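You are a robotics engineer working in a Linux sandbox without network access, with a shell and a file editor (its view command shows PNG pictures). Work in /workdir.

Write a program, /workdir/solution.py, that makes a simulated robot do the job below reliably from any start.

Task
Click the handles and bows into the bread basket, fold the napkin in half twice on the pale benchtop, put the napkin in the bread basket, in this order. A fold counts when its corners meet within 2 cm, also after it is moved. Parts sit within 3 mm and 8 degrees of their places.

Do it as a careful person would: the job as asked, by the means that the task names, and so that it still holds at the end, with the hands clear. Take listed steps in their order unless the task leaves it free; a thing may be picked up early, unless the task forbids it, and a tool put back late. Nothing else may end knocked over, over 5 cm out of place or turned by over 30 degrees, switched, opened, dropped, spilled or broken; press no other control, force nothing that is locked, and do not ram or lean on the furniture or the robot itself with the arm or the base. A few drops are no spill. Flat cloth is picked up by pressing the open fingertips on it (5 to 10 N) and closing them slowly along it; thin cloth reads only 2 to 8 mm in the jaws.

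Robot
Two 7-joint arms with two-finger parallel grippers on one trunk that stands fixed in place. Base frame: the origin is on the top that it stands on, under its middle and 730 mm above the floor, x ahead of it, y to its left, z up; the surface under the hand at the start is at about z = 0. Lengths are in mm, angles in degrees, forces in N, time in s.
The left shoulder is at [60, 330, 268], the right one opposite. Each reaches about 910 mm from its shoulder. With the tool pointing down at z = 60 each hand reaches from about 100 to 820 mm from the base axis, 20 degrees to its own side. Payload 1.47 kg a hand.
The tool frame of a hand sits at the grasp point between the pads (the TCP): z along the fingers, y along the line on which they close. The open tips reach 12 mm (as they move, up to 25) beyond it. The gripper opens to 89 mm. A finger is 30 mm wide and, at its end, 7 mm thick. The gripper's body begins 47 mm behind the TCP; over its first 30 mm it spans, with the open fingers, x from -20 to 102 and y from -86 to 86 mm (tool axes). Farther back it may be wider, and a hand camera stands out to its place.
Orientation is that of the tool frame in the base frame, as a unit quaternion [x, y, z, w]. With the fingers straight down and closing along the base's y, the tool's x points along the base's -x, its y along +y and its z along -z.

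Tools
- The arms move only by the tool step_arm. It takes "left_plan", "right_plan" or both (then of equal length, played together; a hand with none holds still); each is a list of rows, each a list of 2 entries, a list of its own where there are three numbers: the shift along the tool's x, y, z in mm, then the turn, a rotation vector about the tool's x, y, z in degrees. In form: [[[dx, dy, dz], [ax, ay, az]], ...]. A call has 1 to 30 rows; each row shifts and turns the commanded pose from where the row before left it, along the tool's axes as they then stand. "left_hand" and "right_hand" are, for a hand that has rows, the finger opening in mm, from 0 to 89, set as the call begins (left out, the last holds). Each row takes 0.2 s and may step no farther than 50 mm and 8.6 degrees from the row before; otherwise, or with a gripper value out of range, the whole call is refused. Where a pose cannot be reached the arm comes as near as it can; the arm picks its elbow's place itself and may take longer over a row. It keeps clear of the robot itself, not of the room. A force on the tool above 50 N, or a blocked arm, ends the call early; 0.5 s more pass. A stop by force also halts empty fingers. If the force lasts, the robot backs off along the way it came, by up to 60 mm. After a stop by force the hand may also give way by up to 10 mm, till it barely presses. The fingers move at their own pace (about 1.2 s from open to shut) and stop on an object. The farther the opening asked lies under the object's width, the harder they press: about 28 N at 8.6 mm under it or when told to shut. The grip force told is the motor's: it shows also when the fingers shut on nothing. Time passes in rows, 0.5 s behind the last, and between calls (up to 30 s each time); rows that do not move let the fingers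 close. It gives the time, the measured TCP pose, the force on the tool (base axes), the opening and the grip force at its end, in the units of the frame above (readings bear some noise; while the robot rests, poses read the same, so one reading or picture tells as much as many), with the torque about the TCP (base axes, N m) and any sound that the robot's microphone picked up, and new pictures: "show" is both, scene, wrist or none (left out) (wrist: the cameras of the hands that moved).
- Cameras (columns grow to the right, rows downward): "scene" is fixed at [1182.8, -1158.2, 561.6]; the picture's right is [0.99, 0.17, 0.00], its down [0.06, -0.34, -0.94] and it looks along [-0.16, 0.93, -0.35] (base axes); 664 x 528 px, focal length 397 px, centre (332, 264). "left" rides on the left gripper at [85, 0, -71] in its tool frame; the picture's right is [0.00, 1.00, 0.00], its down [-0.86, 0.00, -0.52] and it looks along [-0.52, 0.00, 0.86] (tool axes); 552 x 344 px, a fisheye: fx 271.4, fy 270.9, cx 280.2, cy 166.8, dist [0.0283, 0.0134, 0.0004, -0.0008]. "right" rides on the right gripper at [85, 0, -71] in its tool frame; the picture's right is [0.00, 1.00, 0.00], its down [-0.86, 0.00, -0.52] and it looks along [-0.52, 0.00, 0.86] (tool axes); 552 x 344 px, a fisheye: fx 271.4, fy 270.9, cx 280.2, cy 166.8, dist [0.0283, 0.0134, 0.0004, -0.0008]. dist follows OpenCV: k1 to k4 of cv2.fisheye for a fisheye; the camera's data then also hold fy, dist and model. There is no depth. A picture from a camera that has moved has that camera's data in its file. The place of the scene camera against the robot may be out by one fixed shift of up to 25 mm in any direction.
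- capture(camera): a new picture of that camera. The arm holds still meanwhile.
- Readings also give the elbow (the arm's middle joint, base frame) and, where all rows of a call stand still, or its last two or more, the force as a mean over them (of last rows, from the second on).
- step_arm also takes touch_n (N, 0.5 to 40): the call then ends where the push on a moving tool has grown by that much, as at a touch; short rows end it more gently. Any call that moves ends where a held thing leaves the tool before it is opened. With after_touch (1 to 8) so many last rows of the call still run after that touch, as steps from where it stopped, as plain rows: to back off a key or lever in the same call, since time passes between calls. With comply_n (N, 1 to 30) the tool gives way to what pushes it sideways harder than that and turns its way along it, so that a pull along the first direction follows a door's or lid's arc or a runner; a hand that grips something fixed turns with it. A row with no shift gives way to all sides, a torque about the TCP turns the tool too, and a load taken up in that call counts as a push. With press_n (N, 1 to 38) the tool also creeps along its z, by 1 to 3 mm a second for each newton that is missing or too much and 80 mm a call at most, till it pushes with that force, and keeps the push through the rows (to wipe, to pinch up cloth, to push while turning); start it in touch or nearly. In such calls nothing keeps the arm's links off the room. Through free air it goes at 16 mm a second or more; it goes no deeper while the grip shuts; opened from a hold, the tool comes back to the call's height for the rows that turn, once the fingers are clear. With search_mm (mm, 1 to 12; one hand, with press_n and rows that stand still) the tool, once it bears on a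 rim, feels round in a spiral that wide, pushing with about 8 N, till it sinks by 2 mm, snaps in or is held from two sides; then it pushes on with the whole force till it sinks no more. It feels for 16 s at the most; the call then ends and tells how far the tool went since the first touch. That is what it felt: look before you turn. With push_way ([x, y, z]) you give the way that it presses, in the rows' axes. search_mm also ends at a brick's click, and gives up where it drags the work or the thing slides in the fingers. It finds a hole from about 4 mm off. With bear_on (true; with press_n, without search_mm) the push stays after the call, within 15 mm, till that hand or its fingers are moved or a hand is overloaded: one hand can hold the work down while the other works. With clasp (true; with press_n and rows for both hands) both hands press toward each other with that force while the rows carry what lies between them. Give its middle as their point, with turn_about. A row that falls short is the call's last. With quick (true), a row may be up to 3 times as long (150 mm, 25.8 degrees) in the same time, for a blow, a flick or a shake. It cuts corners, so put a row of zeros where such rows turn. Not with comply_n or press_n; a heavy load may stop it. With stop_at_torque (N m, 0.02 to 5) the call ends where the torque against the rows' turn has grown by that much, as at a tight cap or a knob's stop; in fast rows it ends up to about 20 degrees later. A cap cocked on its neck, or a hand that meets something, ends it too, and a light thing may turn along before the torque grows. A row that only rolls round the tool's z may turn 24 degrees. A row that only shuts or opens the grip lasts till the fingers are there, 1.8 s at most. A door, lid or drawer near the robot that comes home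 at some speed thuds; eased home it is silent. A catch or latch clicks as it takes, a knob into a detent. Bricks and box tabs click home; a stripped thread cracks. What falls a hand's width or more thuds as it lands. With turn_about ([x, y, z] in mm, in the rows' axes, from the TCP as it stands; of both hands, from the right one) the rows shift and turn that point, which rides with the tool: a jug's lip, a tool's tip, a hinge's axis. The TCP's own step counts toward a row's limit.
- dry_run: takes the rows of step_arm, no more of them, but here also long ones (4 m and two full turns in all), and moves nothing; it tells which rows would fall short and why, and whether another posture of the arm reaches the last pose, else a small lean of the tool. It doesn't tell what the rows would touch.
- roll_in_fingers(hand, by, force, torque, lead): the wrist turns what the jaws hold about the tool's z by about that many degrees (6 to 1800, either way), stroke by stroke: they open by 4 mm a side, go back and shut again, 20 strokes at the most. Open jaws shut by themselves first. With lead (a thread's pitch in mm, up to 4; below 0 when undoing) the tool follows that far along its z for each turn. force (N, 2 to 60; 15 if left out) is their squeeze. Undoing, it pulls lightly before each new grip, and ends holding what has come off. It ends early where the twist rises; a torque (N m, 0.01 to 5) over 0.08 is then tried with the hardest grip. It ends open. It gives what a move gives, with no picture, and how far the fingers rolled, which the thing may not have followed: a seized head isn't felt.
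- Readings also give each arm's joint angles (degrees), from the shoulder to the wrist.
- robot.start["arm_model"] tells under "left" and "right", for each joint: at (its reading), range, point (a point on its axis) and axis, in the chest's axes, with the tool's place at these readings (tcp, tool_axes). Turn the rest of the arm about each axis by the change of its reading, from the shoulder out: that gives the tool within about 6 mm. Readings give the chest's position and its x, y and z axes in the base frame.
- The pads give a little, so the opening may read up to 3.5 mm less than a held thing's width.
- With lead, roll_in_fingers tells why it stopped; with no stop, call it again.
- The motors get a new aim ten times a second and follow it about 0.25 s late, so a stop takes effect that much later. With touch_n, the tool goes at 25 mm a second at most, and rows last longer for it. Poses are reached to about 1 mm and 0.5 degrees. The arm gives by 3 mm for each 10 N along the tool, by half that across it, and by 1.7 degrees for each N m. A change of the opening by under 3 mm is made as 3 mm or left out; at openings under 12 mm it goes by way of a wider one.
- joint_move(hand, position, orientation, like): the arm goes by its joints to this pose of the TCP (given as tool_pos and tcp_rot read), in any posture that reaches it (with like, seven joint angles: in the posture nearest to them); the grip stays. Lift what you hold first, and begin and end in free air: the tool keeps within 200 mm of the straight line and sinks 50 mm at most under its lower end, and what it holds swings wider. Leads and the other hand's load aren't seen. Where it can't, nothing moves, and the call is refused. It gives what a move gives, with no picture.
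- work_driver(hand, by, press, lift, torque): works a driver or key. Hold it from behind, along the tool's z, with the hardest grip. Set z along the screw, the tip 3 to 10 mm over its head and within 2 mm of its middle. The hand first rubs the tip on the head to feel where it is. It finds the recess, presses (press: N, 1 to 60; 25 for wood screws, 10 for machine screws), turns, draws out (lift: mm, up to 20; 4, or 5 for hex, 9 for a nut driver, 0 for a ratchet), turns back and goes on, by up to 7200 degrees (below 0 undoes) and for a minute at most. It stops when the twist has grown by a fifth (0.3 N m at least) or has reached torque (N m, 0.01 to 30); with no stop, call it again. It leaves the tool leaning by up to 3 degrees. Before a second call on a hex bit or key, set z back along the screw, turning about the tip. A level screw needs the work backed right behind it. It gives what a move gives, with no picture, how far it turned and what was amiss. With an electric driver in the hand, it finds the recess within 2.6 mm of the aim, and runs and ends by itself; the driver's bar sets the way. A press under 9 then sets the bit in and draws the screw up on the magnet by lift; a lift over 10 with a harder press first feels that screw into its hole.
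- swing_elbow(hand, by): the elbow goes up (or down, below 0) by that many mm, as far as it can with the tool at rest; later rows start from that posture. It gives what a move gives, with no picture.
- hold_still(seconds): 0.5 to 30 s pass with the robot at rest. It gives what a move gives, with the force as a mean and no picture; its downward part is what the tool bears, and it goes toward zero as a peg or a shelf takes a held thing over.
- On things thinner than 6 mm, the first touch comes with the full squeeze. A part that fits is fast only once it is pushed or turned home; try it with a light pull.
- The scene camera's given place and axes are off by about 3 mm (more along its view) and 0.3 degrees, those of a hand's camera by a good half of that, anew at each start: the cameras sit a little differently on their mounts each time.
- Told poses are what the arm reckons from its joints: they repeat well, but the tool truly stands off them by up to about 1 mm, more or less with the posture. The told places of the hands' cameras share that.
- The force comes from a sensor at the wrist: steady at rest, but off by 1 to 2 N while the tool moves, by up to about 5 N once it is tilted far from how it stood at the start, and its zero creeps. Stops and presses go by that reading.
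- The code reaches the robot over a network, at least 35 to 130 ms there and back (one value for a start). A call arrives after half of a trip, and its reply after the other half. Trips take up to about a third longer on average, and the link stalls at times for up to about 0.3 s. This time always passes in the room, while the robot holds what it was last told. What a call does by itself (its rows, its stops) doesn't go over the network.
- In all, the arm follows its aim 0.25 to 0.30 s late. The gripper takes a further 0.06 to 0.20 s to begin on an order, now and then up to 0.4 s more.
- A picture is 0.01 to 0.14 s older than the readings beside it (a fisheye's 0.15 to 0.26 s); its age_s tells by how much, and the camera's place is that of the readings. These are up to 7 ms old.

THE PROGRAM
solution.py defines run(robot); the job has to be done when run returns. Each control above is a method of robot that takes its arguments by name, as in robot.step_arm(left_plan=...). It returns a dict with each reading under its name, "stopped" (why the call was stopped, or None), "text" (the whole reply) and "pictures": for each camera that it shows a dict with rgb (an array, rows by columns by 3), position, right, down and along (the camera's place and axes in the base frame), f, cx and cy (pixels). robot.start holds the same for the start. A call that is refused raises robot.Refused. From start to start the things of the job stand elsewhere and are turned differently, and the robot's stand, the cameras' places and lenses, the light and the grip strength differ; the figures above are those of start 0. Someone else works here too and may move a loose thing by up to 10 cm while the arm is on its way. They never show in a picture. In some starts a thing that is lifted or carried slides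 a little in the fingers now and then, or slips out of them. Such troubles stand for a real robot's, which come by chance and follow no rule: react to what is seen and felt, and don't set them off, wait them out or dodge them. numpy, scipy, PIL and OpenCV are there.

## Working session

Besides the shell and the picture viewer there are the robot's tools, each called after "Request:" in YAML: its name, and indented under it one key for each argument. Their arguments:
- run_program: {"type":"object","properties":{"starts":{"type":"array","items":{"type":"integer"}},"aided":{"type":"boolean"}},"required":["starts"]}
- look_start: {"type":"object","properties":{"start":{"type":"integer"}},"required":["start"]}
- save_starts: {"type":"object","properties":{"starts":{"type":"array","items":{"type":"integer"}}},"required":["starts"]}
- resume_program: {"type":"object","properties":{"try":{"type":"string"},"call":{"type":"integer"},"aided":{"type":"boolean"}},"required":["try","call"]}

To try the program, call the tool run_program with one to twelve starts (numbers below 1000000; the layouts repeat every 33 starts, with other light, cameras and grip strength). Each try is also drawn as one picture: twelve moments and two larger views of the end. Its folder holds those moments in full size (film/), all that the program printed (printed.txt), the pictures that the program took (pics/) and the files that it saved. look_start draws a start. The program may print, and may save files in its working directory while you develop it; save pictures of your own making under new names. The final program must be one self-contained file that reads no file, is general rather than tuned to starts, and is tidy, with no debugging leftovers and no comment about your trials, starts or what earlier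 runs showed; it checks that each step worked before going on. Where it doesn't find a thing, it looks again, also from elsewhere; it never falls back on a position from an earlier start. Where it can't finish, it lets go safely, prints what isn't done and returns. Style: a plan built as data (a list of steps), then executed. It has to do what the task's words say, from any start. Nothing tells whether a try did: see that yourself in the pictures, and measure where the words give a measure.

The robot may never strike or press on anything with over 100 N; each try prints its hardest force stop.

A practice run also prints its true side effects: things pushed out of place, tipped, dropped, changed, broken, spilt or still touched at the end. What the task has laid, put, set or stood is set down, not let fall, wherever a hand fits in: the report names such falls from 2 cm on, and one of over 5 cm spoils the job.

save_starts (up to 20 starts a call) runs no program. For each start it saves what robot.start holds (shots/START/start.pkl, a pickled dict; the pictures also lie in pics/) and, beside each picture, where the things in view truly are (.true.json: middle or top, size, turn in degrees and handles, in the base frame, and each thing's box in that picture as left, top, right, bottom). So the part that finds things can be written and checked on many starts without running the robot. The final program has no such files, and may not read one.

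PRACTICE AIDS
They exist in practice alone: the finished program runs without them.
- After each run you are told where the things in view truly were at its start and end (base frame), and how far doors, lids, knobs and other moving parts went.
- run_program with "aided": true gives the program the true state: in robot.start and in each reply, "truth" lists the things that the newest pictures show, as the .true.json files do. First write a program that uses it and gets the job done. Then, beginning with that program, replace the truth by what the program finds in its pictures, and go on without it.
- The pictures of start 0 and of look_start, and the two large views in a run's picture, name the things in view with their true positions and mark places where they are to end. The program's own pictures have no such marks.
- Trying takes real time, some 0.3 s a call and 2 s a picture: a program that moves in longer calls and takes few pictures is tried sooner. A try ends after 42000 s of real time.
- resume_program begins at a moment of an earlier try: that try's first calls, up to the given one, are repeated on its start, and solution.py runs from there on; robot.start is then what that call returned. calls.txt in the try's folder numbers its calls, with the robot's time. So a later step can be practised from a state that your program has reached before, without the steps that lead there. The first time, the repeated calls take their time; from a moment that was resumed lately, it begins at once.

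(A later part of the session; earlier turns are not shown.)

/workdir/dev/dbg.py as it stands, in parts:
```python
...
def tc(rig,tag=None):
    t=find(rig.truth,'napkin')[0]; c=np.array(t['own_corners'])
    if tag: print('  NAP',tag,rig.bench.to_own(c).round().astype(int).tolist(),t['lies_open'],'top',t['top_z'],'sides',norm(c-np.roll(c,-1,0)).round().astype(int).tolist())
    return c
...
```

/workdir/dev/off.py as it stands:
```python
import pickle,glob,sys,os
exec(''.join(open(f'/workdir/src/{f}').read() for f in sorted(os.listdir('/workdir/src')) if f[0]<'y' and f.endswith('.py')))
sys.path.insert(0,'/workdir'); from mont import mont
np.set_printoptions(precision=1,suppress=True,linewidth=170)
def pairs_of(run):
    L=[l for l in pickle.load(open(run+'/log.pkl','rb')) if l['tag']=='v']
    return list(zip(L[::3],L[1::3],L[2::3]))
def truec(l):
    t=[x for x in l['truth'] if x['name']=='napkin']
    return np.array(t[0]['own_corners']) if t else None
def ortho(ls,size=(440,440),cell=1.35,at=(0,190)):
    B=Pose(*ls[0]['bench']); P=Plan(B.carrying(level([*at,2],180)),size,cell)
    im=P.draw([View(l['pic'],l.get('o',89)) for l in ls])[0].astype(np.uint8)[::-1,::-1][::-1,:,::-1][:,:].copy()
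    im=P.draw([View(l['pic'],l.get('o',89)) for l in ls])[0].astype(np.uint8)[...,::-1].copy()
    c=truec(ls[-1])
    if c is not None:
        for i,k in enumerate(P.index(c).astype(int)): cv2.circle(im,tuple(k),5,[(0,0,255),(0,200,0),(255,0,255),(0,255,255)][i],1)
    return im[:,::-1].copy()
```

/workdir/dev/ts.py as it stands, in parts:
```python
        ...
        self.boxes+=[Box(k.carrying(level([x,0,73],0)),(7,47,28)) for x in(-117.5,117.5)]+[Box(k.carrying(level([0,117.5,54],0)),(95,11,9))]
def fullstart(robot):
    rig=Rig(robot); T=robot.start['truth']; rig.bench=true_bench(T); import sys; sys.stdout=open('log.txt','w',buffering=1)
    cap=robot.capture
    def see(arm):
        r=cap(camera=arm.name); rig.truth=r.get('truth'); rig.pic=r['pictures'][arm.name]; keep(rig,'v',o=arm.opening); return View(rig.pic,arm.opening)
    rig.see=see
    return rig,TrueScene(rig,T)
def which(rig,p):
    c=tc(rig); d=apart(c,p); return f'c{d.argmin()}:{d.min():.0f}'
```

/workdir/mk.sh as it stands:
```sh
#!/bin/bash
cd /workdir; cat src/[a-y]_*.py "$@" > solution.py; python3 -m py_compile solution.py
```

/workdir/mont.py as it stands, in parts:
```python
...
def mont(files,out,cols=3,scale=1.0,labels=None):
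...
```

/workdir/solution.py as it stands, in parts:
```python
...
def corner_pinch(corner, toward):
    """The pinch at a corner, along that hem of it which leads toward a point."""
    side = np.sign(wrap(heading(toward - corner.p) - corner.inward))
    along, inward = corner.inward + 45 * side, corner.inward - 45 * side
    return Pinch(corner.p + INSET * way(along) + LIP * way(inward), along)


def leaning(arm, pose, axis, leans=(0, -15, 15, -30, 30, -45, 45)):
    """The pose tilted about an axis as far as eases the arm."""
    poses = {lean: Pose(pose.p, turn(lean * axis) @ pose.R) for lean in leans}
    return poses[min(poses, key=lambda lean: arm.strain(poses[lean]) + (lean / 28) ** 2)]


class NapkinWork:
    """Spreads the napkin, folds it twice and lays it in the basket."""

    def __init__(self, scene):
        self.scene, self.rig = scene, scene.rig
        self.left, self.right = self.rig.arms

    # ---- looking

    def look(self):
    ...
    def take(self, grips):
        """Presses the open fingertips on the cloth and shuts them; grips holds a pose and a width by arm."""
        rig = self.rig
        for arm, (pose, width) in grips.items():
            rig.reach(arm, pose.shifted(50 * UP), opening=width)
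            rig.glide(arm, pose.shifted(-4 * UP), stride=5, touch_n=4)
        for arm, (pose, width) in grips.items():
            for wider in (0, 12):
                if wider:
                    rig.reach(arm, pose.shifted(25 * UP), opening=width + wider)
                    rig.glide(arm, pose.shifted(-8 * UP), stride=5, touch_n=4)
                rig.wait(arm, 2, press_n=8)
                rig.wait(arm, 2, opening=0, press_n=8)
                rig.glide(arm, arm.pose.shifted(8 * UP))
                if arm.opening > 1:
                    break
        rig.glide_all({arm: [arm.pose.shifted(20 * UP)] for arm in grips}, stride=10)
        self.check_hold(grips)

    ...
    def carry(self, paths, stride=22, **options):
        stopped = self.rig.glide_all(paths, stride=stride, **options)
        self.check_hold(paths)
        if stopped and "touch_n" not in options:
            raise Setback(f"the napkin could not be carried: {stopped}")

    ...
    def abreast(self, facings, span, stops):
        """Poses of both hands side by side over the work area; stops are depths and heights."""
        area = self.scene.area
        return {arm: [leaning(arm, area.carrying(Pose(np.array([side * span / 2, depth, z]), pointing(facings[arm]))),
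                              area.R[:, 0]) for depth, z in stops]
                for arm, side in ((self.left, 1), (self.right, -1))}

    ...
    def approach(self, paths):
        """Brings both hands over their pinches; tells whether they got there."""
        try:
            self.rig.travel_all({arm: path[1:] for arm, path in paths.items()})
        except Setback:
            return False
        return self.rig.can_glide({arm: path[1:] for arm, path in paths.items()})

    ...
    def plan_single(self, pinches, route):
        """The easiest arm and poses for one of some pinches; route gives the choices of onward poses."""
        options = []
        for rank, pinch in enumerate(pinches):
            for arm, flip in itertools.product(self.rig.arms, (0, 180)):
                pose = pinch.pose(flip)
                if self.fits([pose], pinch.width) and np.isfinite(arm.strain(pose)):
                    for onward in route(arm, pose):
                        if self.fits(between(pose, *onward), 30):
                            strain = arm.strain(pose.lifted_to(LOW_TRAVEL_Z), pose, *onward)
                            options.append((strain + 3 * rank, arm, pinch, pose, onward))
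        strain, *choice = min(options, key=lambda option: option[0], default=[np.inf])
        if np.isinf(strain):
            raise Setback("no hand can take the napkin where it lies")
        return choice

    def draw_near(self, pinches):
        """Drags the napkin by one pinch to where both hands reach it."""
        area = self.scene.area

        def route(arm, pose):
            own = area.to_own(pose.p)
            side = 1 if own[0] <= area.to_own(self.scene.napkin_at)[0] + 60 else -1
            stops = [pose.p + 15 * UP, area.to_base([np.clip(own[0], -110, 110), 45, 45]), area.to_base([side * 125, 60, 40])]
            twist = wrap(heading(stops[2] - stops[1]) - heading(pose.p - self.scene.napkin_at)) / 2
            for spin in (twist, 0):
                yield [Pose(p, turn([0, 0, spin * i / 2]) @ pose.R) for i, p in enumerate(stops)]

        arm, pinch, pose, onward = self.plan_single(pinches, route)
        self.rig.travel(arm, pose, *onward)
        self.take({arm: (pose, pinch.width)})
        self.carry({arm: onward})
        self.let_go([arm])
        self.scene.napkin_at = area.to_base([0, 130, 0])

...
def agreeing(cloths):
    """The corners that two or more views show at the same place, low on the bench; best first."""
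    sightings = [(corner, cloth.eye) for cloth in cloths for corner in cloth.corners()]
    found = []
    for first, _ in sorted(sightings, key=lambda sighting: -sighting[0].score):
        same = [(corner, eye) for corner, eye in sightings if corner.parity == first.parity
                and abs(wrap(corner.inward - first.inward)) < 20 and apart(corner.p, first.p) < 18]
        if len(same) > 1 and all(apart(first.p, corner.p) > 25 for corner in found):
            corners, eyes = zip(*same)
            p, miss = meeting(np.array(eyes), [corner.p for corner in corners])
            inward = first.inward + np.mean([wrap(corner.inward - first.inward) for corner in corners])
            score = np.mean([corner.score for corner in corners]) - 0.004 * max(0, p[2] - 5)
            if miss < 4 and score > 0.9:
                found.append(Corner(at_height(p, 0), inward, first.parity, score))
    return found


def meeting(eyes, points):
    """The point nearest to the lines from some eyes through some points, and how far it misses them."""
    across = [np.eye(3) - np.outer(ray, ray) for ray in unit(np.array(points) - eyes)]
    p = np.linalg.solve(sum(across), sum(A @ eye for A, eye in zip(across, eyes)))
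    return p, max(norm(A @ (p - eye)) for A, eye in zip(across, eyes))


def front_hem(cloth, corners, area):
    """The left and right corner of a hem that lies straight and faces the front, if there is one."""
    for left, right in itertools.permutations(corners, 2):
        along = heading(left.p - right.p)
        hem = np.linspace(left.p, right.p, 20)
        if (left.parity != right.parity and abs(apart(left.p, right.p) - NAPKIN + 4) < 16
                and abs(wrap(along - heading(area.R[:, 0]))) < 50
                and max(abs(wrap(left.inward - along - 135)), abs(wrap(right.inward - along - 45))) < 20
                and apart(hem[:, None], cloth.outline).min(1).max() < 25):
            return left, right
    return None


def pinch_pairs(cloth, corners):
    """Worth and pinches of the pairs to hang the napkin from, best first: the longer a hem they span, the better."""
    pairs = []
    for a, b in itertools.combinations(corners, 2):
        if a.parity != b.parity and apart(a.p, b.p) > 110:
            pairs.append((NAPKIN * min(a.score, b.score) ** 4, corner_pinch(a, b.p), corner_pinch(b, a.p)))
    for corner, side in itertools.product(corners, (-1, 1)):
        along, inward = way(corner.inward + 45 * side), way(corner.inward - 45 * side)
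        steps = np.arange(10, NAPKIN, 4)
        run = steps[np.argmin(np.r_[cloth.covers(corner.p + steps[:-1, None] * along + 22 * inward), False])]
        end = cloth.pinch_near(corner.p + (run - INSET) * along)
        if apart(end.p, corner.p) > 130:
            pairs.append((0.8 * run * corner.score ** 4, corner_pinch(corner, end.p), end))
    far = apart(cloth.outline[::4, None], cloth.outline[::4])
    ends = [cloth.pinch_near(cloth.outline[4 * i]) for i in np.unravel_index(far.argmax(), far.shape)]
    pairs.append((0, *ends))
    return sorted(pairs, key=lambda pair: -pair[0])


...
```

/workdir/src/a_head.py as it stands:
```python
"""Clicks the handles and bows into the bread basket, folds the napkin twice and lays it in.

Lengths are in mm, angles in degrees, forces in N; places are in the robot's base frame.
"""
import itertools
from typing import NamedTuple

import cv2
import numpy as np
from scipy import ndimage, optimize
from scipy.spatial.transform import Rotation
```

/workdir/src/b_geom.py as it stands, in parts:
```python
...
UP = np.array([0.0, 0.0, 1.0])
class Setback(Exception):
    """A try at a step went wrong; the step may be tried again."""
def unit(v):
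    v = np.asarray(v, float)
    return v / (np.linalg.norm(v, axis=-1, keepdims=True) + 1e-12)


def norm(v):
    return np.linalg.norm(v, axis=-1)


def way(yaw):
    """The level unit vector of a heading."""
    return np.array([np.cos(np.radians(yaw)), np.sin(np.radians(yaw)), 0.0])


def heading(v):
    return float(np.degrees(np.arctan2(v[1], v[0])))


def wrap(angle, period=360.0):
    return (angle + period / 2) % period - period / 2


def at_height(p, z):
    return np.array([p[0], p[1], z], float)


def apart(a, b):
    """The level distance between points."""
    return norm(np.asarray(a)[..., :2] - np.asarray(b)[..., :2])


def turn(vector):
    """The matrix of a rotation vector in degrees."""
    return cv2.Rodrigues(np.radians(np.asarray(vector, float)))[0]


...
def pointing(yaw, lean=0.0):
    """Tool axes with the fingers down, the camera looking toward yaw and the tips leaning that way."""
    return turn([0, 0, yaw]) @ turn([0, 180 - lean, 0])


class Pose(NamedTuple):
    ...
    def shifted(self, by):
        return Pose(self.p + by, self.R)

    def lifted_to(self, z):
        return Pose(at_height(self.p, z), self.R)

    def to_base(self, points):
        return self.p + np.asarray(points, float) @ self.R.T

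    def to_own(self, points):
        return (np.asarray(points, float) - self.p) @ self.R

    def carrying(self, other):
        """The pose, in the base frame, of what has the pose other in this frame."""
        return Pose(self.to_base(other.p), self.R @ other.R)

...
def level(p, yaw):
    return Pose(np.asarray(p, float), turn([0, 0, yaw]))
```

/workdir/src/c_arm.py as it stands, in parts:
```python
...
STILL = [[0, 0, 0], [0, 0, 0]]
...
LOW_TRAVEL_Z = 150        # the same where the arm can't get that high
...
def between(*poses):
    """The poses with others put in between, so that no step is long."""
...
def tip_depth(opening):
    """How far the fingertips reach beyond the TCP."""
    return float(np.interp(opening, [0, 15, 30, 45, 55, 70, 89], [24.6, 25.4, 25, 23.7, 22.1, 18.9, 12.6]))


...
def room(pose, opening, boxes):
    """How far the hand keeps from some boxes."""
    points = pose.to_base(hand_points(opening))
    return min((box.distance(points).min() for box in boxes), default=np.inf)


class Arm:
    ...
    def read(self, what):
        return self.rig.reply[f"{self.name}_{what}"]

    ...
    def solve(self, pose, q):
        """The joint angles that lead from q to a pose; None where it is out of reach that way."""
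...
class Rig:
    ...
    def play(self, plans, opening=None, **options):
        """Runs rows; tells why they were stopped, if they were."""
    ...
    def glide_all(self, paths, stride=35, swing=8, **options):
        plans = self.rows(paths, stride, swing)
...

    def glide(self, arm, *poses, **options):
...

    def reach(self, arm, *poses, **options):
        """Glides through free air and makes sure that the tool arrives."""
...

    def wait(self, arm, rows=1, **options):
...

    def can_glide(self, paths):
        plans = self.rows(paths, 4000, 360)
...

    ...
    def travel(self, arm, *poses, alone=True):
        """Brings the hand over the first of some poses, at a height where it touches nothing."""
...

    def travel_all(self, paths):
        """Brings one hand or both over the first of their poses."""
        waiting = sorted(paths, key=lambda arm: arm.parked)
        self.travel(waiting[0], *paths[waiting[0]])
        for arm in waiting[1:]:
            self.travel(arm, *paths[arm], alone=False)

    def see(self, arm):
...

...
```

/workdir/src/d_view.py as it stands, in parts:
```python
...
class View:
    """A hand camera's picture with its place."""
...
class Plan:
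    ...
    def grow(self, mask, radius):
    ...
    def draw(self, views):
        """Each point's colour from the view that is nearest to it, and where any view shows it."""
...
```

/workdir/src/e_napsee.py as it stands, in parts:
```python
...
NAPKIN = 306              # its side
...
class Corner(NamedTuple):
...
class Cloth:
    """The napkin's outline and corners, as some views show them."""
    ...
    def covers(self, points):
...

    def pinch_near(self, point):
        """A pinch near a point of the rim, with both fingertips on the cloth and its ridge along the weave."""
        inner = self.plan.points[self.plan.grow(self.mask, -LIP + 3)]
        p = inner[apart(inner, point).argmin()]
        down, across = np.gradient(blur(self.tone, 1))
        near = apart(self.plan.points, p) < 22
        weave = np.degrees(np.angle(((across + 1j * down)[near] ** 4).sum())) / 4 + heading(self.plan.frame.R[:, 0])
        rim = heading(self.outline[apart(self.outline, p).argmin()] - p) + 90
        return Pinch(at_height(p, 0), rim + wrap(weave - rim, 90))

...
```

View /tmp/m.png

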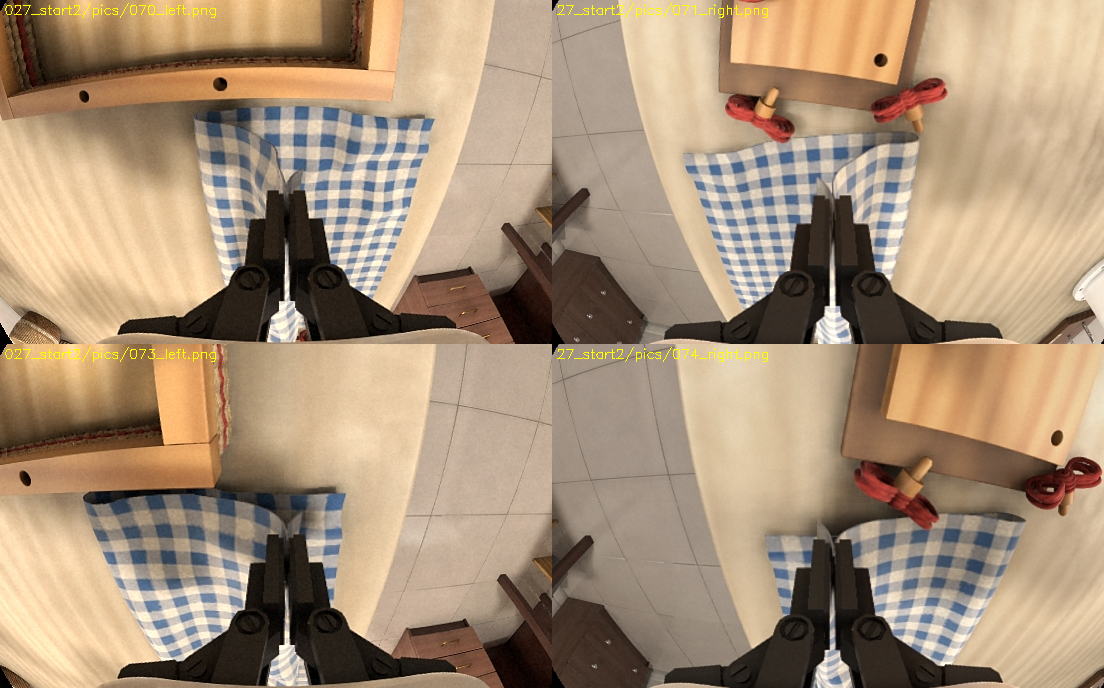

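```bash
cd /workdir && cat > src/m_napkin.py <<'EOF'
# ---------------------------------------------------------------- handling the napkin

NARROW_PINCH = 32         # takes the top layer
WIDE_PINCH = 55           # takes all layers
ONE_LAYER, TWO_LAYERS = 1.0, 2.3      # the least that the jaws read on a pleat
INSET = 16                # of a pinch at a corner: from the side hem ...
LIP = 25                  # ... and from the hem that its ridge runs along
HELD_SPAN = NAPKIN - 2 * INSET
HEM_AT = 35               # how far from the bench's edge the front hem is laid
# Ways of both hands, as depths from the bench's edge and heights. Drawn over the edge, a hem can't tuck under.
HANGING = [(130, 300)]
OVER_THE_EDGE = [(70, 430), (-25, 390), (-25, 265), (90, 225)]
LAYING_OUT = [(HEM_AT + 205, 130), (HEM_AT + 270, 55)]
DOUBLING_BACK = [(HEM_AT + 230, 110), (HEM_AT + 110, 100)]
# Ways of one hand, as distances from the middle of the finished square toward its last fold, and heights.
LAYING_SQUARE = [(-135, 170), (-125, 150), (-85, 135), (25, 45), (50, 34)]
OVER_THE_RIM = [(-160, 215), (-160, 150), (-90, 135), (-10, 105), (35, 55), (52, 40)]


class Pinch(NamedTuple):
    p: np.ndarray
    ridge: float          # heading of the pleat, with the bulk of the cloth to its left; it forms best along the weave
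    width: float = NARROW_PINCH

    def pose(self, flip):
        return Pose(at_height(self.p, tip_depth(self.width)), pointing(self.ridge + flip))


def corner_pinch(corner, toward):
    """The pinch at a corner, along that hem of it which leads toward a point."""
    side = np.sign(wrap(heading(toward - corner.p) - corner.inward))
    along, inward = corner.inward + 45 * side, corner.inward - 45 * side
    return Pinch(corner.p + INSET * way(along) + LIP * way(inward), inward - 90)


def leaning(arm, pose, axis, leans=(0, -15, 15, -30, 30, -45, 45)):
    """The pose tilted about an axis as far as eases the arm."""
    poses = {lean: Pose(pose.p, turn(lean * axis) @ pose.R) for lean in leans}
    return poses[min(poses, key=lambda lean: arm.strain(poses[lean]) + (lean / 28) ** 2)]


class NapkinWork:
    """Spreads the napkin, folds it twice and lays it in the basket."""

    def __init__(self, scene):
        self.scene, self.rig = scene, scene.rig
        self.left, self.right = self.rig.arms
        self.cloth = self.hem = self.nose = None

    # ---- looking

    def look(self, distance=430, shifts=(-110, 0, 110)):
        """Finds the napkin as it lies now; gives the views."""
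        for farther in (0, 40, 90):
            target = at_height(self.scene.napkin_at, 0)
            views = self.rig.look(target, distance + farther, shifts)
            self.cloth = Cloth(views, level(target, self.scene.yaw))
            self.scene.napkin_at = self.cloth.middle
            if self.cloth.whole:
                break
        return views

    def lower_corner(self, arm, inward):
        """The corner of the lower layer that a hand's camera sees on the bench in front of the hand."""
        area = self.scene.area
        expected = area.to_base([np.sign(area.to_own(arm.pose.p)[0]) * NAPKIN / 2, HEM_AT, 0])
        cloth = Cloth([self.rig.see(arm)], level(expected, self.scene.yaw), (330, 330))
        return next((corner for corner in cloth.corners() if corner.score > 0.85 and apart(corner.p, expected) < 60
                     and abs(wrap(corner.inward - self.scene.yaw - inward)) < 22), None)

    # ---- pinching

    def take(self, grips, least=ONE_LAYER):
        """Presses the open fingertips on the cloth and shuts them; grips holds a pose and a width by arm."""
        rig = self.rig
        for arm, (pose, width) in grips.items():
            rig.reach(arm, pose.shifted(50 * UP), opening=width)
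            rig.glide(arm, pose.shifted(-4 * UP), stride=5, touch_n=4)
        for arm, (pose, width) in grips.items():
            for wider in (0, 12):
                if wider:
                    rig.wait(arm, 2, opening=width)
                    rig.reach(arm, pose.shifted(25 * UP), opening=width + wider)
                    rig.glide(arm, pose.shifted(-8 * UP), stride=5, touch_n=4)
                rig.wait(arm, 2, press_n=8)
                rig.wait(arm, 2, opening=0, press_n=8)
                rig.glide(arm, arm.pose.shifted(8 * UP))
                if arm.opening > least:
                    break
            else:
                raise Setback("the fingers did not get hold of the napkin")
        self.carry({arm: [arm.pose.shifted(20 * UP)] for arm in grips}, stride=10)

    def carry(self, paths, stride=22, **options):
        stopped = self.rig.glide_all(paths, stride=stride, **options)
        if min(arm.opening for arm in paths) < ONE_LAYER:
            raise Setback("the napkin has left the fingers")
        if stopped and "touch_n" not in options:
            raise Setback(f"the napkin could not be carried: {stopped}")

    def let_go(self, arms, opening=36, **options):
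        self.rig.play({arm: [STILL] * 2 for arm in arms}, opening=opening, **options)
        self.rig.glide_all({arm: [arm.pose.shifted(70 * UP)] for arm in arms}, stride=20)

    def put_down(self):
        """After a setback: lays whatever hangs from the fingers on the work area."""
        area = self.scene.area
        holding = [arm for arm in self.rig.arms if ONE_LAYER / 2 < arm.opening < 15]
        if holding and max(arm.pose.p[2] for arm in holding) > 75:
            middle = np.mean([arm.pose.p for arm in holding], 0)
            shift = at_height(area.to_base([0, 190, 0]) - middle, 0)
            self.rig.glide_all({arm: [arm.pose.lifted_to(max(middle[2], 200)), arm.pose.shifted(shift).lifted_to(200),
                                      arm.pose.shifted(shift).lifted_to(60)] for arm in holding}, stride=22)
            self.scene.napkin_at = area.to_base([0, 150, 0])
        if holding:
            self.let_go(holding)

    def fits(self, poses, opening, margin=5):
        return all(room(pose, opening, self.scene.boxes) > margin for pose in poses)

    # ---- with both hands

    def abreast(self, facings, span, stops, frame=None):
        """Poses of both hands side by side over the work area; stops are depths and heights."""
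        frame, paths = frame or self.scene.area, {}
        for arm, side in ((self.left, 1), (self.right, -1)):
            poses = [frame.carrying(Pose(np.array([side * span / 2, depth, z]), pointing(facings[arm]))) for depth, z in stops]
            paths[arm] = [leaning(arm, pose, frame.R[:, 0]) for pose in poses]
            while not self.fits(paths[arm][-1:], 40):
                paths[arm][-1] = paths[arm][-1].shifted(8 * UP)
        return paths

    def plan_pair(self, first, second, stops):
        """The cost of the best way for both hands to pinch two places and bring them abreast, and that way."""
        area, options = self.scene.area, [(np.inf, None)]
        span = apart(first.p, second.p)
        onward = {facing: self.abreast({self.left: facing, self.right: facing}, HELD_SPAN, stops) for facing in (0, 180)}
        for pinches in (first, second), (second, first):
            twist = wrap(self.scene.yaw - heading(pinches[0].p - pinches[1].p))
            middle = (pinches[0].p + pinches[1].p) / 2
            rolled_over = sum(abs(wrap(pinch.ridge + twist - self.scene.yaw)) < 90 for pinch in pinches)
            for flips in itertools.product((0, 180), (0, 180)) if abs(twist) < 125 else ():
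                paths, facings = {}, {}
                for arm, pinch, flip in zip(self.rig.arms, pinches, flips):
                    pose = pinch.pose(flip)
                    facings[arm] = 180 * (abs(wrap(pinch.ridge + flip + twist - self.scene.yaw)) > 90)
                    halfway = turn([0, 0, twist / 2])
                    centre = at_height((middle + area.to_base([0, 130, 0])) / 2, 200)
                    paths[arm] = [pose.lifted_to(LOW_TRAVEL_Z), pose, pose.lifted_to(90),
                                  Pose(centre + halfway @ (pinch.p - middle), halfway @ pose.R)]
                if not self.fits([path[1] for path in paths.values()], NARROW_PINCH):
                    continue
                for arm, hang in self.abreast(facings, min(span, HELD_SPAN), HANGING).items():
                    paths[arm] += hang
                strain = self.rig.strain({arm: path + onward[facings[arm]][arm] for arm, path in paths.items()})
                options.append((strain + (twist / 100) ** 2 + rolled_over, (paths, facings)))
        return min(options, key=lambda option: option[0])

    def approach(self, paths):
        """Brings both hands over their pinches; tells whether they got there."""
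        try:
            self.rig.travel_all({arm: path[1:] for arm, path in paths.items()})
        except Setback:
            return False
        return self.rig.can_glide({arm: path[1:] for arm, path in paths.items()})

    def hang(self, pairs, stops):
        """Hangs the napkin taut between the best pair of pinches; gives the hands' facings and span, if they reach one."""
        plans = [(*self.plan_pair(first, second, stops), worth) for worth, first, second in pairs]
        plans = sorted((plan for plan in plans if plan[0] < 18), key=lambda plan: plan[0] - plan[2] / 8)
        paths, facings = next((plan for _, plan, _ in plans if self.approach(plan[0])), (None, None))
        if paths is None:
            return None
        self.take({arm: (path[1], NARROW_PINCH) for arm, path in paths.items()})
        self.carry({arm: path[2:] for arm, path in paths.items()}, stride=28)
        self.carry(self.abreast(facings, 300, HANGING), stride=5, touch_n=4)
        return facings, apart(self.left.pose.p, self.right.pose.p) - 6

    def lay_out(self, facings, span):
        self.carry(self.abreast(facings, span, OVER_THE_EDGE + LAYING_OUT))
        self.let_go(self.rig.arms, 45)
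        self.scene.napkin_at = self.scene.area.to_base([0, HEM_AT + NAPKIN / 2, 0])

    # ---- with one hand

    def take_single(self, pinches, route, least=ONE_LAYER):
        """Takes the napkin at the first handy one of some pinches; route gives the choices of onward poses."""
        options = []
        for rank, pinch in enumerate(pinches):
            for arm, flip in itertools.product(self.rig.arms, (0, 180)):
                pose = pinch.pose(flip)
                if self.fits([pose], pinch.width) and np.isfinite(arm.strain(pose)):
                    for cost, onward in route(arm, pose):
                        if self.fits(between(pose, *onward), 30):
                            strain = arm.strain(pose.lifted_to(LOW_TRAVEL_Z), pose, *onward)
                            options.append((strain + cost + 3 * rank, arm, pinch, pose, onward))
        for strain, arm, pinch, pose, onward in sorted(options, key=lambda option: option[0])[:8]:
            if np.isfinite(strain) and self.rig.try_travel(arm, pose, *onward):
                self.take({arm: (pose, pinch.width)}, least)
                return arm, onward
        raise Setback("no hand can take the napkin where it lies")

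    def draw_near(self, corners):
        """Drags the napkin by one pinch to where both hands reach it."""
        area, cloth = self.scene.area, self.cloth
        high = 0 if self.scene.basket_gap(cloth.middle) > 0 else 380

        def route(arm, pose):
            own = area.to_own(pose.p)
            side = 1 if own[0] <= area.to_own(cloth.middle)[0] + 60 else -1
            stops = [pose.p + (15 + high) * UP, area.to_base([np.clip(own[0], -110, 110), 45, 45 + high]),
                     area.to_base([side * 125, 60, 40])]
            twist = wrap(heading(stops[2] - stops[1]) - heading(pose.p - cloth.middle)) / 2
            for spin in (twist, 0):
                yield 0, [Pose(p, turn([0, 0, spin * i / 2]) @ pose.R) for i, p in enumerate(stops)]

        front = area.to_base([0, -300, 0])
        pinches = [(apart(corner.p, front) - 60, corner_pinch(corner, cloth.middle)) for corner in corners]
        pinches += [(apart(p, front), cloth.pinch_near(p)) for p in cloth.outline[::len(cloth.outline) // 8]]
        arm, onward = self.take_single([pinch for _, pinch in sorted(pinches, key=lambda item: item[0])], route)
        self.carry({arm: onward})
        self.let_go([arm])
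        self.scene.napkin_at = area.to_base([0, 130, 0])

    # ---- steps

    def spread(self):
        """Opens the napkin out, round after round, till a straight hem with both its corners faces the front."""
        for _ in range(8):
            views = self.look()
            corners = agreeing([Cloth([view], self.cloth.plan.frame) for view in views])
            self.hem = front_hem(self.cloth, corners, self.scene.area)
            if self.hem is not None:
                return
            pairs = pinch_pairs(self.cloth, corners, self.scene.area)
            hold = self.hang([pair for pair in pairs[:3] if pair[0] >= 0.7 * pairs[0][0]], OVER_THE_EDGE + LAYING_OUT)
            if hold:
                self.lay_out(*hold)
            else:
                self.draw_near(corners)
        raise Setback("the napkin would not open out")

    def fold_once(self):
        """Hangs the napkin from its front corners, lays half of it down and doubles the rest back over that."""
        left, right = self.hem
        hold = self.hang([(0, corner_pinch(left, right.p), corner_pinch(right, left.p))], OVER_THE_EDGE + DOUBLING_BACK)
        if not hold:
            self.draw_near(self.hem)
            raise Setback("the hands do not reach both corners")
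        facings, span = hold
        for _ in range(2 if abs(span - HELD_SPAN) < 14 else 0):
            self.carry(self.abreast(facings, span, OVER_THE_EDGE + DOUBLING_BACK))
            left, right = self.lower_corner(self.left, 135), self.lower_corner(self.right, 45)
            if left and right and abs(apart(left.p, right.p) - NAPKIN + 4) < 16:
                hem = level(at_height(left.p + right.p, 0) / 2, heading(left.p - right.p))
                self.carry(self.abreast(facings, span, [(LIP + 25, 85), (LIP + 3, 31)], hem), stride=14)
                self.rig.play({arm: [STILL] * 4 for arm in self.rig.arms}, press_n=3)
                self.let_go(self.rig.arms, press_n=3)
                self.scene.napkin_at = hem.to_base([0, NAPKIN / 4, 0])
                return
        self.lay_out(facings, span)
        raise Setback("the napkin does not hang square")

    def fold_again(self):
        """Lifts the doubled napkin by its middle, so that its halves fall together, and lays it on its side."""
        strip, area = self.cloth.rectangle(self.scene.yaw)[0], self.scene.area

        def route(arm, pose):
            for nose in (180, 0):
                square = area.carrying(level([-45 * way(nose)[0] * -1, 125, 0], nose))
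                R = turn([0, 0, wrap(self.scene.yaw - heading(strip.R[:, 0]))]) @ pose.R
                yield nose == 0, [pose.lifted_to(170)] + [Pose(square.to_base([x, 0, z]), R) for x, z in LAYING_SQUARE]

        arm, onward = self.take_single([Pinch(strip.p, heading(strip.R[:, 1]), WIDE_PINCH)], route, TWO_LAYERS)
        self.carry({arm: onward[:2]}, stride=15)
        self.rig.wait(arm, 3)
        self.carry({arm: onward[2:]}, stride=15)
        self.let_go([arm], 34)
        self.nose = heading(onward[-1].p - onward[1].p)
        self.scene.napkin_at = onward[-1].p - 50 * way(self.nose)

    def put_in_basket(self):
        """Takes the folded napkin by its last fold and draws it into the basket over the front rim."""
        square, size = self.cloth.rectangle(self.nose)
        basket = self.scene.basket.carrying(level([0, 0, 0], 90))

        def route(arm, pose):
            R = turn([0, 0, wrap(heading(basket.R[:, 0]) - heading(square.R[:, 0]))]) @ pose.R
            aside = -15 * R[:, 0]
            yield 0, [pose.lifted_to(150)] + [Pose(basket.to_base([x, 0, z]) + aside, R) for x, z in OVER_THE_RIM]

        pinch = Pinch(square.to_base([size[0] / 2 - 24, 0, 0]), heading(square.R[:, 1]), WIDE_PINCH)
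        arm, onward = self.take_single([pinch], route, TWO_LAYERS)
        self.carry({arm: onward[:2]}, stride=18)
        self.rig.wait(arm, 3)
        self.carry({arm: onward[2:]}, stride=14)
        self.let_go([arm], 34)
        self.scene.napkin_at = basket.p

    def check_shape(self, length, width, yaw):
        """Makes sure that the napkin lies as a full rectangle of this size."""
        self.look(330, (-60, 60))
        _, size = self.cloth.rectangle(yaw)
        if np.abs(size - [length, width]).max() > 15 or self.cloth.area < 0.9 * size.prod():
            raise Setback(f"the napkin measures {size.round()} and is not folded square")


def agreeing(cloths):
    """The corners that two or more views show at the same place, low on the bench; best first."""
    sightings = [(corner, cloth.eye) for cloth in cloths for corner in cloth.corners()]
    found = []
    for first, _ in sorted(sightings, key=lambda sighting: -sighting[0].score):
        same = [(corner, eye) for corner, eye in sightings if corner.parity == first.parity
                and abs(wrap(corner.inward - first.inward)) < 20 and apart(corner.p, first.p) < 18]
        if len(same) > 1 and all(apart(first.p, corner.p) > 25 for corner in found):
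            corners, eyes = zip(*same)
            p, miss = meeting(np.array(eyes), [corner.p for corner in corners])
            inward = first.inward + np.mean([wrap(corner.inward - first.inward) for corner in corners])
            score = np.mean([corner.score for corner in corners]) - 0.004 * max(0, p[2] - 5)
            if miss < 4 and score > 0.9:
                found.append(Corner(at_height(p, 0), inward, first.parity, score))
    return found


def meeting(eyes, points):
    """The point nearest to the lines from some eyes through some points, and how far it misses them."""
    across = [np.eye(3) - np.outer(ray, ray) for ray in unit(np.array(points) - eyes)]
    p = np.linalg.solve(sum(across), sum(A @ eye for A, eye in zip(across, eyes)))
    return p, max(norm(A @ (p - eye)) for A, eye in zip(across, eyes))


def front_hem(cloth, corners, area):
    """The left and right corner of a hem that lies straight and faces the front, if there is one."""
    for left, right in itertools.permutations(corners, 2):
        along = heading(left.p - right.p)
        hem = np.linspace(left.p, right.p, 20)
        if (left.parity != right.parity and abs(apart(left.p, right.p) - NAPKIN + 4) < 16
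                and abs(wrap(along - heading(area.R[:, 0]))) < 50
                and max(abs(wrap(left.inward - along - 135)), abs(wrap(right.inward - along - 45))) < 20
                and apart(hem[:, None], cloth.outline).min(1).max() < 25):
            return left, right
    return None


def pinch_pairs(cloth, corners, area):
    """Worth and pinches of the pairs to hang the napkin from, best first: the longer a hem they span, the better."""
    pairs = []
    for a, b in itertools.combinations(corners, 2):
        if a.parity != b.parity and apart(a.p, b.p) > 110:
            pairs.append((NAPKIN * min(a.score, b.score) ** 8, corner_pinch(a, b.p), corner_pinch(b, a.p)))
    for corner, side in itertools.product(corners, (-1, 1)):
        along, inward = way(corner.inward + 45 * side), way(corner.inward - 45 * side)
        steps = np.arange(10, NAPKIN, 4)
        run = steps[np.argmin(np.r_[cloth.covers(corner.p + steps[:-1, None] * along + 22 * inward), False])]
        end = cloth.pinch_near(corner.p + (run - INSET) * along)
        if apart(end.p, corner.p) > 130:
            pairs.append((0.8 * run * corner.score ** 8, corner_pinch(corner, end.p), end))
    if cloth.area > 0.6 * NAPKIN ** 2:
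        # A flaw in the front hem of a flat napkin falls out when it hangs from a side.
        pairs = [(worth * (1 - 0.6 * abs(unit(a.p - b.p) @ area.R[:, 0]) ** 2), a, b) for worth, a, b in pairs]
    far = apart(cloth.outline[::4, None], cloth.outline[::4])
    ends = [cloth.pinch_near(cloth.outline[4 * i]) for i in np.unravel_index(far.argmax(), far.shape)]
    pairs.append((0, *ends))
    return sorted(pairs, key=lambda pair: -pair[0])
EOF
python3 - <<'EOF'
import re
p='/workdir/src/m_napkin.py'; s=open(p).read()
s=s.replace("level([-45 * way(nose)[0] * -1, 125, 0], nose)","level([55 * way(nose)[0], 125, 0], nose)")
open(p,'w').write(s)
p='/workdir/src/e_napsee.py'; s=open(p).read()
s=s.replace('''    def pinch_near(self, point):''','''    def rectangle(self, yaw):
        """The pose and size of the tightest rectangle round the napkin, with its x axis near a heading."""
        def extent(angle):
            own = level([0, 0, 0], angle).to_own(self.outline)[:, :2]
            return np.percentile(own, 4, 0), np.percentile(own, 96, 0)

        angle = min(yaw + np.arange(-45, 45, 0.5), key=lambda angle: np.subtract(*extent(angle)).prod())
        low, high = extent(angle)
        return level(turn([0, 0, angle]) @ at_height((low + high) / 2, 0), angle), high - low

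    def pinch_near(self, point):''')
open(p,'w').write(s)
p='/workdir/src/c_arm.py'; s=open(p).read()
s=s.replace('''    def travel_all(self, paths):''','''    def try_travel(self, arm, *poses):
        """Travels, if the arm can and then also gets through the poses; tells whether it did."""
        try:
            self.travel(arm, *poses)
        except Setback:
            return False
        return self.can_glide({arm: poses})

    def travel_all(self, paths):''')
open(p,'w').write(s)
p='/workdir/dev/ts.py'; s=open(p).read()
s=s.replace("def fullstart","    def basket_gap(self,p): return np.abs(self.basket.to_own(p)[:2]).max()-125\ndef fullstart")
open(p,'w').write(s)
EOF
cat > /tmp/t.py <<'EOF'
exec(open('/workdir/dev/off.py').read())
import json
from PIL import Image
def loadpic(f):
    d=json.load(open(f[:-4]+'.json')); d['rgb']=np.array(Image.open(f).convert('RGB')); return d
B=level(level([276,-247,0],135).to_base([0,-400,0]),135)
ims=[]
for f,side in (('070_left',1),('071_right',-1),('073_left',1),('074_right',-1)):
    v=View(loadpic(f'/workdir/runs/027_start2/pics/{f}.png'),2)
    e=B.to_base([side*153,35,0])
    try:
        c=Cloth([v],level(e,135),(330,330))
        print(f,[(B.to_own(k.p).round(),round(k.inward-135),k.parity,round(float(k.score),2)) for k in c.corners()])
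        im=c.plan.draw([v])[0].astype(np.uint8)[...,::-1].copy(); im[c.mask^c.plan.grow(c.mask,-2)]=(0,0,255); ims.append(cv2.resize(im,None,fx=1.5,fy=1.5))
    except Setback as ex: print(f,ex)
mont(ims,'/tmp/m.png',4,1)
EOF
python3 /tmp/t.py; sed -n 1,30p mont.py
```

```text
070_left [(array([163.,  32.,   2.]), 136, np.int64(0), 0.97), (array([165., 200.,   2.]), 224, np.int64(0), 0.9), (array([-11.,  31.,   2.]), 48, np.int64(0), 0.89), (array([168., 107.,   2.]), 136, np.int64(0), 0.77), (array([77., 26.,  2.]), 72, np.int64(1), 0.74), (array([ 59., 200.,   2.]), 328, np.int64(1), 0.7)]
071_right [(array([-135.,   26.,    2.]), 48, np.int64(1), 0.97), (array([-149.,  152.,    2.]), 320, np.int64(1), 0.95), (array([ 9., 23.,  2.]), 120, np.int64(1), 0.85), (array([-150.,   89.,    2.]), 16, np.int64(0), 0.84), (array([-82.,  29.,   2.]), 128, np.int64(0), 0.73), (array([-51.,  23.,   2.]), 104, np.int64(1), 0.73)]
073_left [(array([165., 200.,   2.]), 224, np.int64(0), 0.91), (array([ 15., 196.,   2.]), 328, np.int64(1), 0.89), (array([169.,  88.,   2.]), 160, np.int64(0), 0.78)]
074_right [(array([-146.,   84.,    2.]), 48, np.int64(0), 0.92), (array([-148.,  191.,    2.]), 312, np.int64(1), 0.89), (array([-13., 198.,   2.]), 224, np.int64(0), 0.89), (array([-156.,  136.,    2.]), 8, np.int64(0), 0.84), (array([-99., 200.,   2.]), 288, np.int64(1), 0.79)]
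import sys,cv2,numpy as np
def mont(files,out,cols=3,scale=1.0,labels=None):
    ims=[cv2.imread(f) if isinstance(f,str) else f for f in files]
    ims=[cv2.resize(i,None,fx=scale,fy=scale,interpolation=cv2.INTER_CUBIC if scale>1 else cv2.INTER_AREA) if scale!=1 else i.copy() for i in ims]
    h=max(i.shape[0] for i in ims); w=max(i.shape[1] for i in ims)
    rows=(len(ims)+cols-1)//cols
    M=np.zeros((rows*h,cols*w,3),np.uint8)
    for k,i in enumerate(ims):
        if i.ndim==2: i=cv2.cvtColor(i,cv2.COLOR_GRAY2BGR)
        l=labels[k] if labels else (files[k][-28:] if isinstance(files[k],str) else str(k))
        cv2.putText(i,l,(4,14),0,0.45,(0,255,255),1)
        M[k//cols*h:k//cols*h+i.shape[0],k%cols*w:k%cols*w+i.shape[1]]=i
    cv2.imwrite(out,M)
if __name__=='__main__':
    mont(sys.argv[4:],sys.argv[1],int(sys.argv[2]),float(sys.argv[3]))
```

View /tmp/m.png

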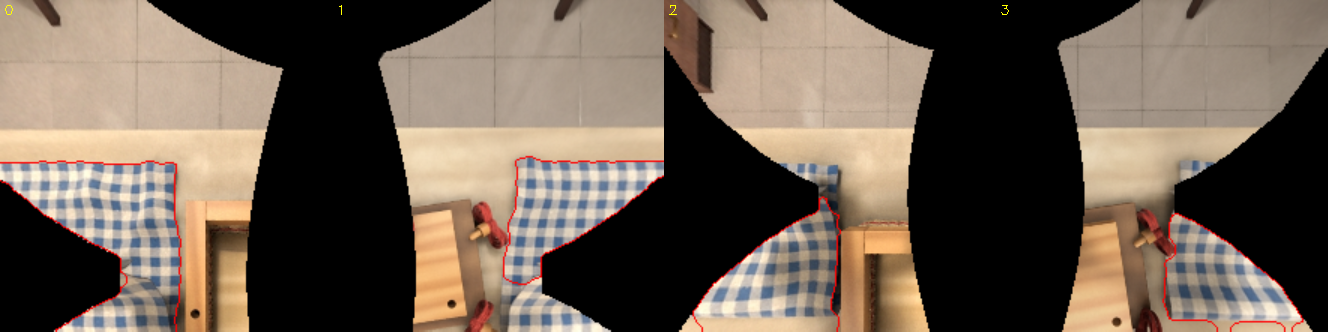

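```bash
cd /workdir && python3 - <<'EOF'
p='/workdir/src/m_napkin.py'; s=open(p).read()
s=s.replace("cloth = Cloth([self.rig.see(arm)], level(expected, self.scene.yaw), (330, 330))","cloth = Cloth([self.rig.see(arm)], level(expected, self.scene.yaw), (330, 220))")
open(p,'w').write(s)
EOF
cat > src/x_steps.py <<'EOF'
# ---------------------------------------------------------------- the plan

class Step(NamedTuple):
    goal: str
    work: Callable        # does the step
    check: Callable       # looks at the result and raises Setback if it isn't right
    recover: Callable     # frees the hands after a setback
    back: int = 0         # how many steps to go back after a setback
    tries: int = 4


def napkin_steps(napkin):
    yaw, half = napkin.scene.yaw, NAPKIN / 2
    return [
        Step("spread the napkin", napkin.spread, napkin.check_hem, napkin.put_down, tries=6),
        Step("fold the napkin in half", napkin.fold_once, lambda: napkin.check_shape(NAPKIN, half, yaw), napkin.put_down, 1),
        Step("fold it in half again", napkin.fold_again, lambda: napkin.check_shape(half, half, yaw), napkin.put_down, 2),
        Step("lay it in the basket", napkin.put_in_basket, napkin.check_in_basket, napkin.put_down, 3),
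    ]


def execute(plan):
    """Works through the steps; gives those that remain undone."""
    index, setbacks = 0, [0] * len(plan)
    while index < len(plan):
        step = plan[index]
        try:
            step.work()
            step.check()
            print(f"done: {step.goal}")
            index += 1
        except Setback as setback:
            print(f"setback ({step.goal}): {setback}")
            with contextlib.suppress(Setback):
                step.recover()
            setbacks[index] += 1
            if setbacks[index] >= step.tries:
                break
            index -= step.back
    return plan[index:]


EOF
python3 - <<'EOF'
p='/workdir/src/a_head.py'; s=open(p).read()
s=s.replace("import itertools\nfrom typing import NamedTuple","import contextlib\nimport itertools\nfrom typing import Callable, NamedTuple")
open(p,'w').write(s)
p='/workdir/src/m_napkin.py'; s=open(p).read()
s=s.replace('''    def check_shape(self''','''    def check_hem(self):
        if self.hem is None:
            raise Setback("the napkin would not open out")

    def check_in_basket(self):
        self.check_shape(NAPKIN / 2, NAPKIN / 2, heading(self.scene.basket.R[:, 0]))
        if self.scene.basket_gap(self.cloth.outline).max() > -10:
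            raise Setback("the napkin is not well inside the basket")

    def check_shape(self''')
s=s.replace('''                self.draw_near(corners)
        raise Setback("the napkin would not open out")
''','''                self.draw_near(corners)
''').replace("for _ in range(8):\n            views","for _ in range(5):\n            views")
open(p,'w').write(s)
p='/workdir/dev/ts.py'; s=open(p).read()
s=s.replace("np.abs(self.basket.to_own(p)[:2]).max()-125","np.abs(self.basket.to_own(p)[...,:2]).max(-1)-125")
open(p,'w').write(s)
EOF
cat > dev/nlog.py <<'EOF'
def gaps(c):
    d=norm(c[:,None]-c); return d[np.triu_indices(4,1)].round().astype(int).tolist()
def wrapm(obj,name,after=None,before=None):
    f=getattr(obj,name)
    def g(*a,**k):
        if before: before(*a,**k)
        r=f(*a,**k)
        if after: after(r,*a,**k)
        return r
    setattr(obj,name,g)
def napkin_log(N):
    rig=N.rig; G=globals()
    def seen(r,*a):
        try:
            c=tc(rig); print('  NAP t%.0f'%rig.reply['t'],rig.bench.to_own(c).round().astype(int).tolist(),'d',gaps(c),'area %.2f'%(N.cloth.area/NAPKIN**2),'rect',N.cloth.rectangle(N.scene.yaw)[1].round())
        except IndexError: print('  NAP not in truth')
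    wrapm(N,'look',seen)
    ag=G['agreeing']
    def lag(cl):
        cs=ag(cl); print('   seen',[(which(rig,c.p),round(float(c.score),3)) for c in cs]); return cs
    G['agreeing']=lag
    take=N.take
    def ltake(g,*k):
        print('   take',[(a.name[0],which(rig,p.p),rig.bench.to_own(p.p)[:2].round().tolist()) for a,(p,w) in g.items()],end=' ')
        try: take(g,*k)
        finally: print([a.opening for a in g])
    N.take=ltake
    wrapm(N,'plan_pair',lambda r,a,b,*k: print('   pair',which(rig,a.p),which(rig,b.p),round(float(r[0]),1)))
    wrapm(N,'approach',lambda r,*k: r or print('   approach failed'))
    wrapm(N,'hang',lambda r,*k: print('   span',r and round(r[1])))
    wrapm(N,'lower_corner',lambda r,*k: print('   lower',r and (rig.bench.to_own(r.p).round()[:2],which(rig,r.p),round(float(r.score),2)),rig.bench.to_own(tc(rig)).round().astype(int).tolist()))
EOF
cat > dev/g2.py <<'EOF'
@guarded
def run(robot):
    rig,scene=fullstart(robot); N=NapkinWork(scene); napkin_log(N)
    plan=[s._replace(tries=2) for s in napkin_steps(N)]
    print('LEFT',[s.goal for s in execute(plan)],rig.reply['t'])
EOF
sed -i 's/^def which(rig,p):/def which(rig,p):\n    if not find(rig.truth,"napkin"): return "?"/' dev/ts.py
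./mk.sh dev/dbg.py dev/ts.py dev/nlog.py dev/g2.py; python3 -m pyflakes solution.py 2>/dev/null | head
```

```text
(no output)
```

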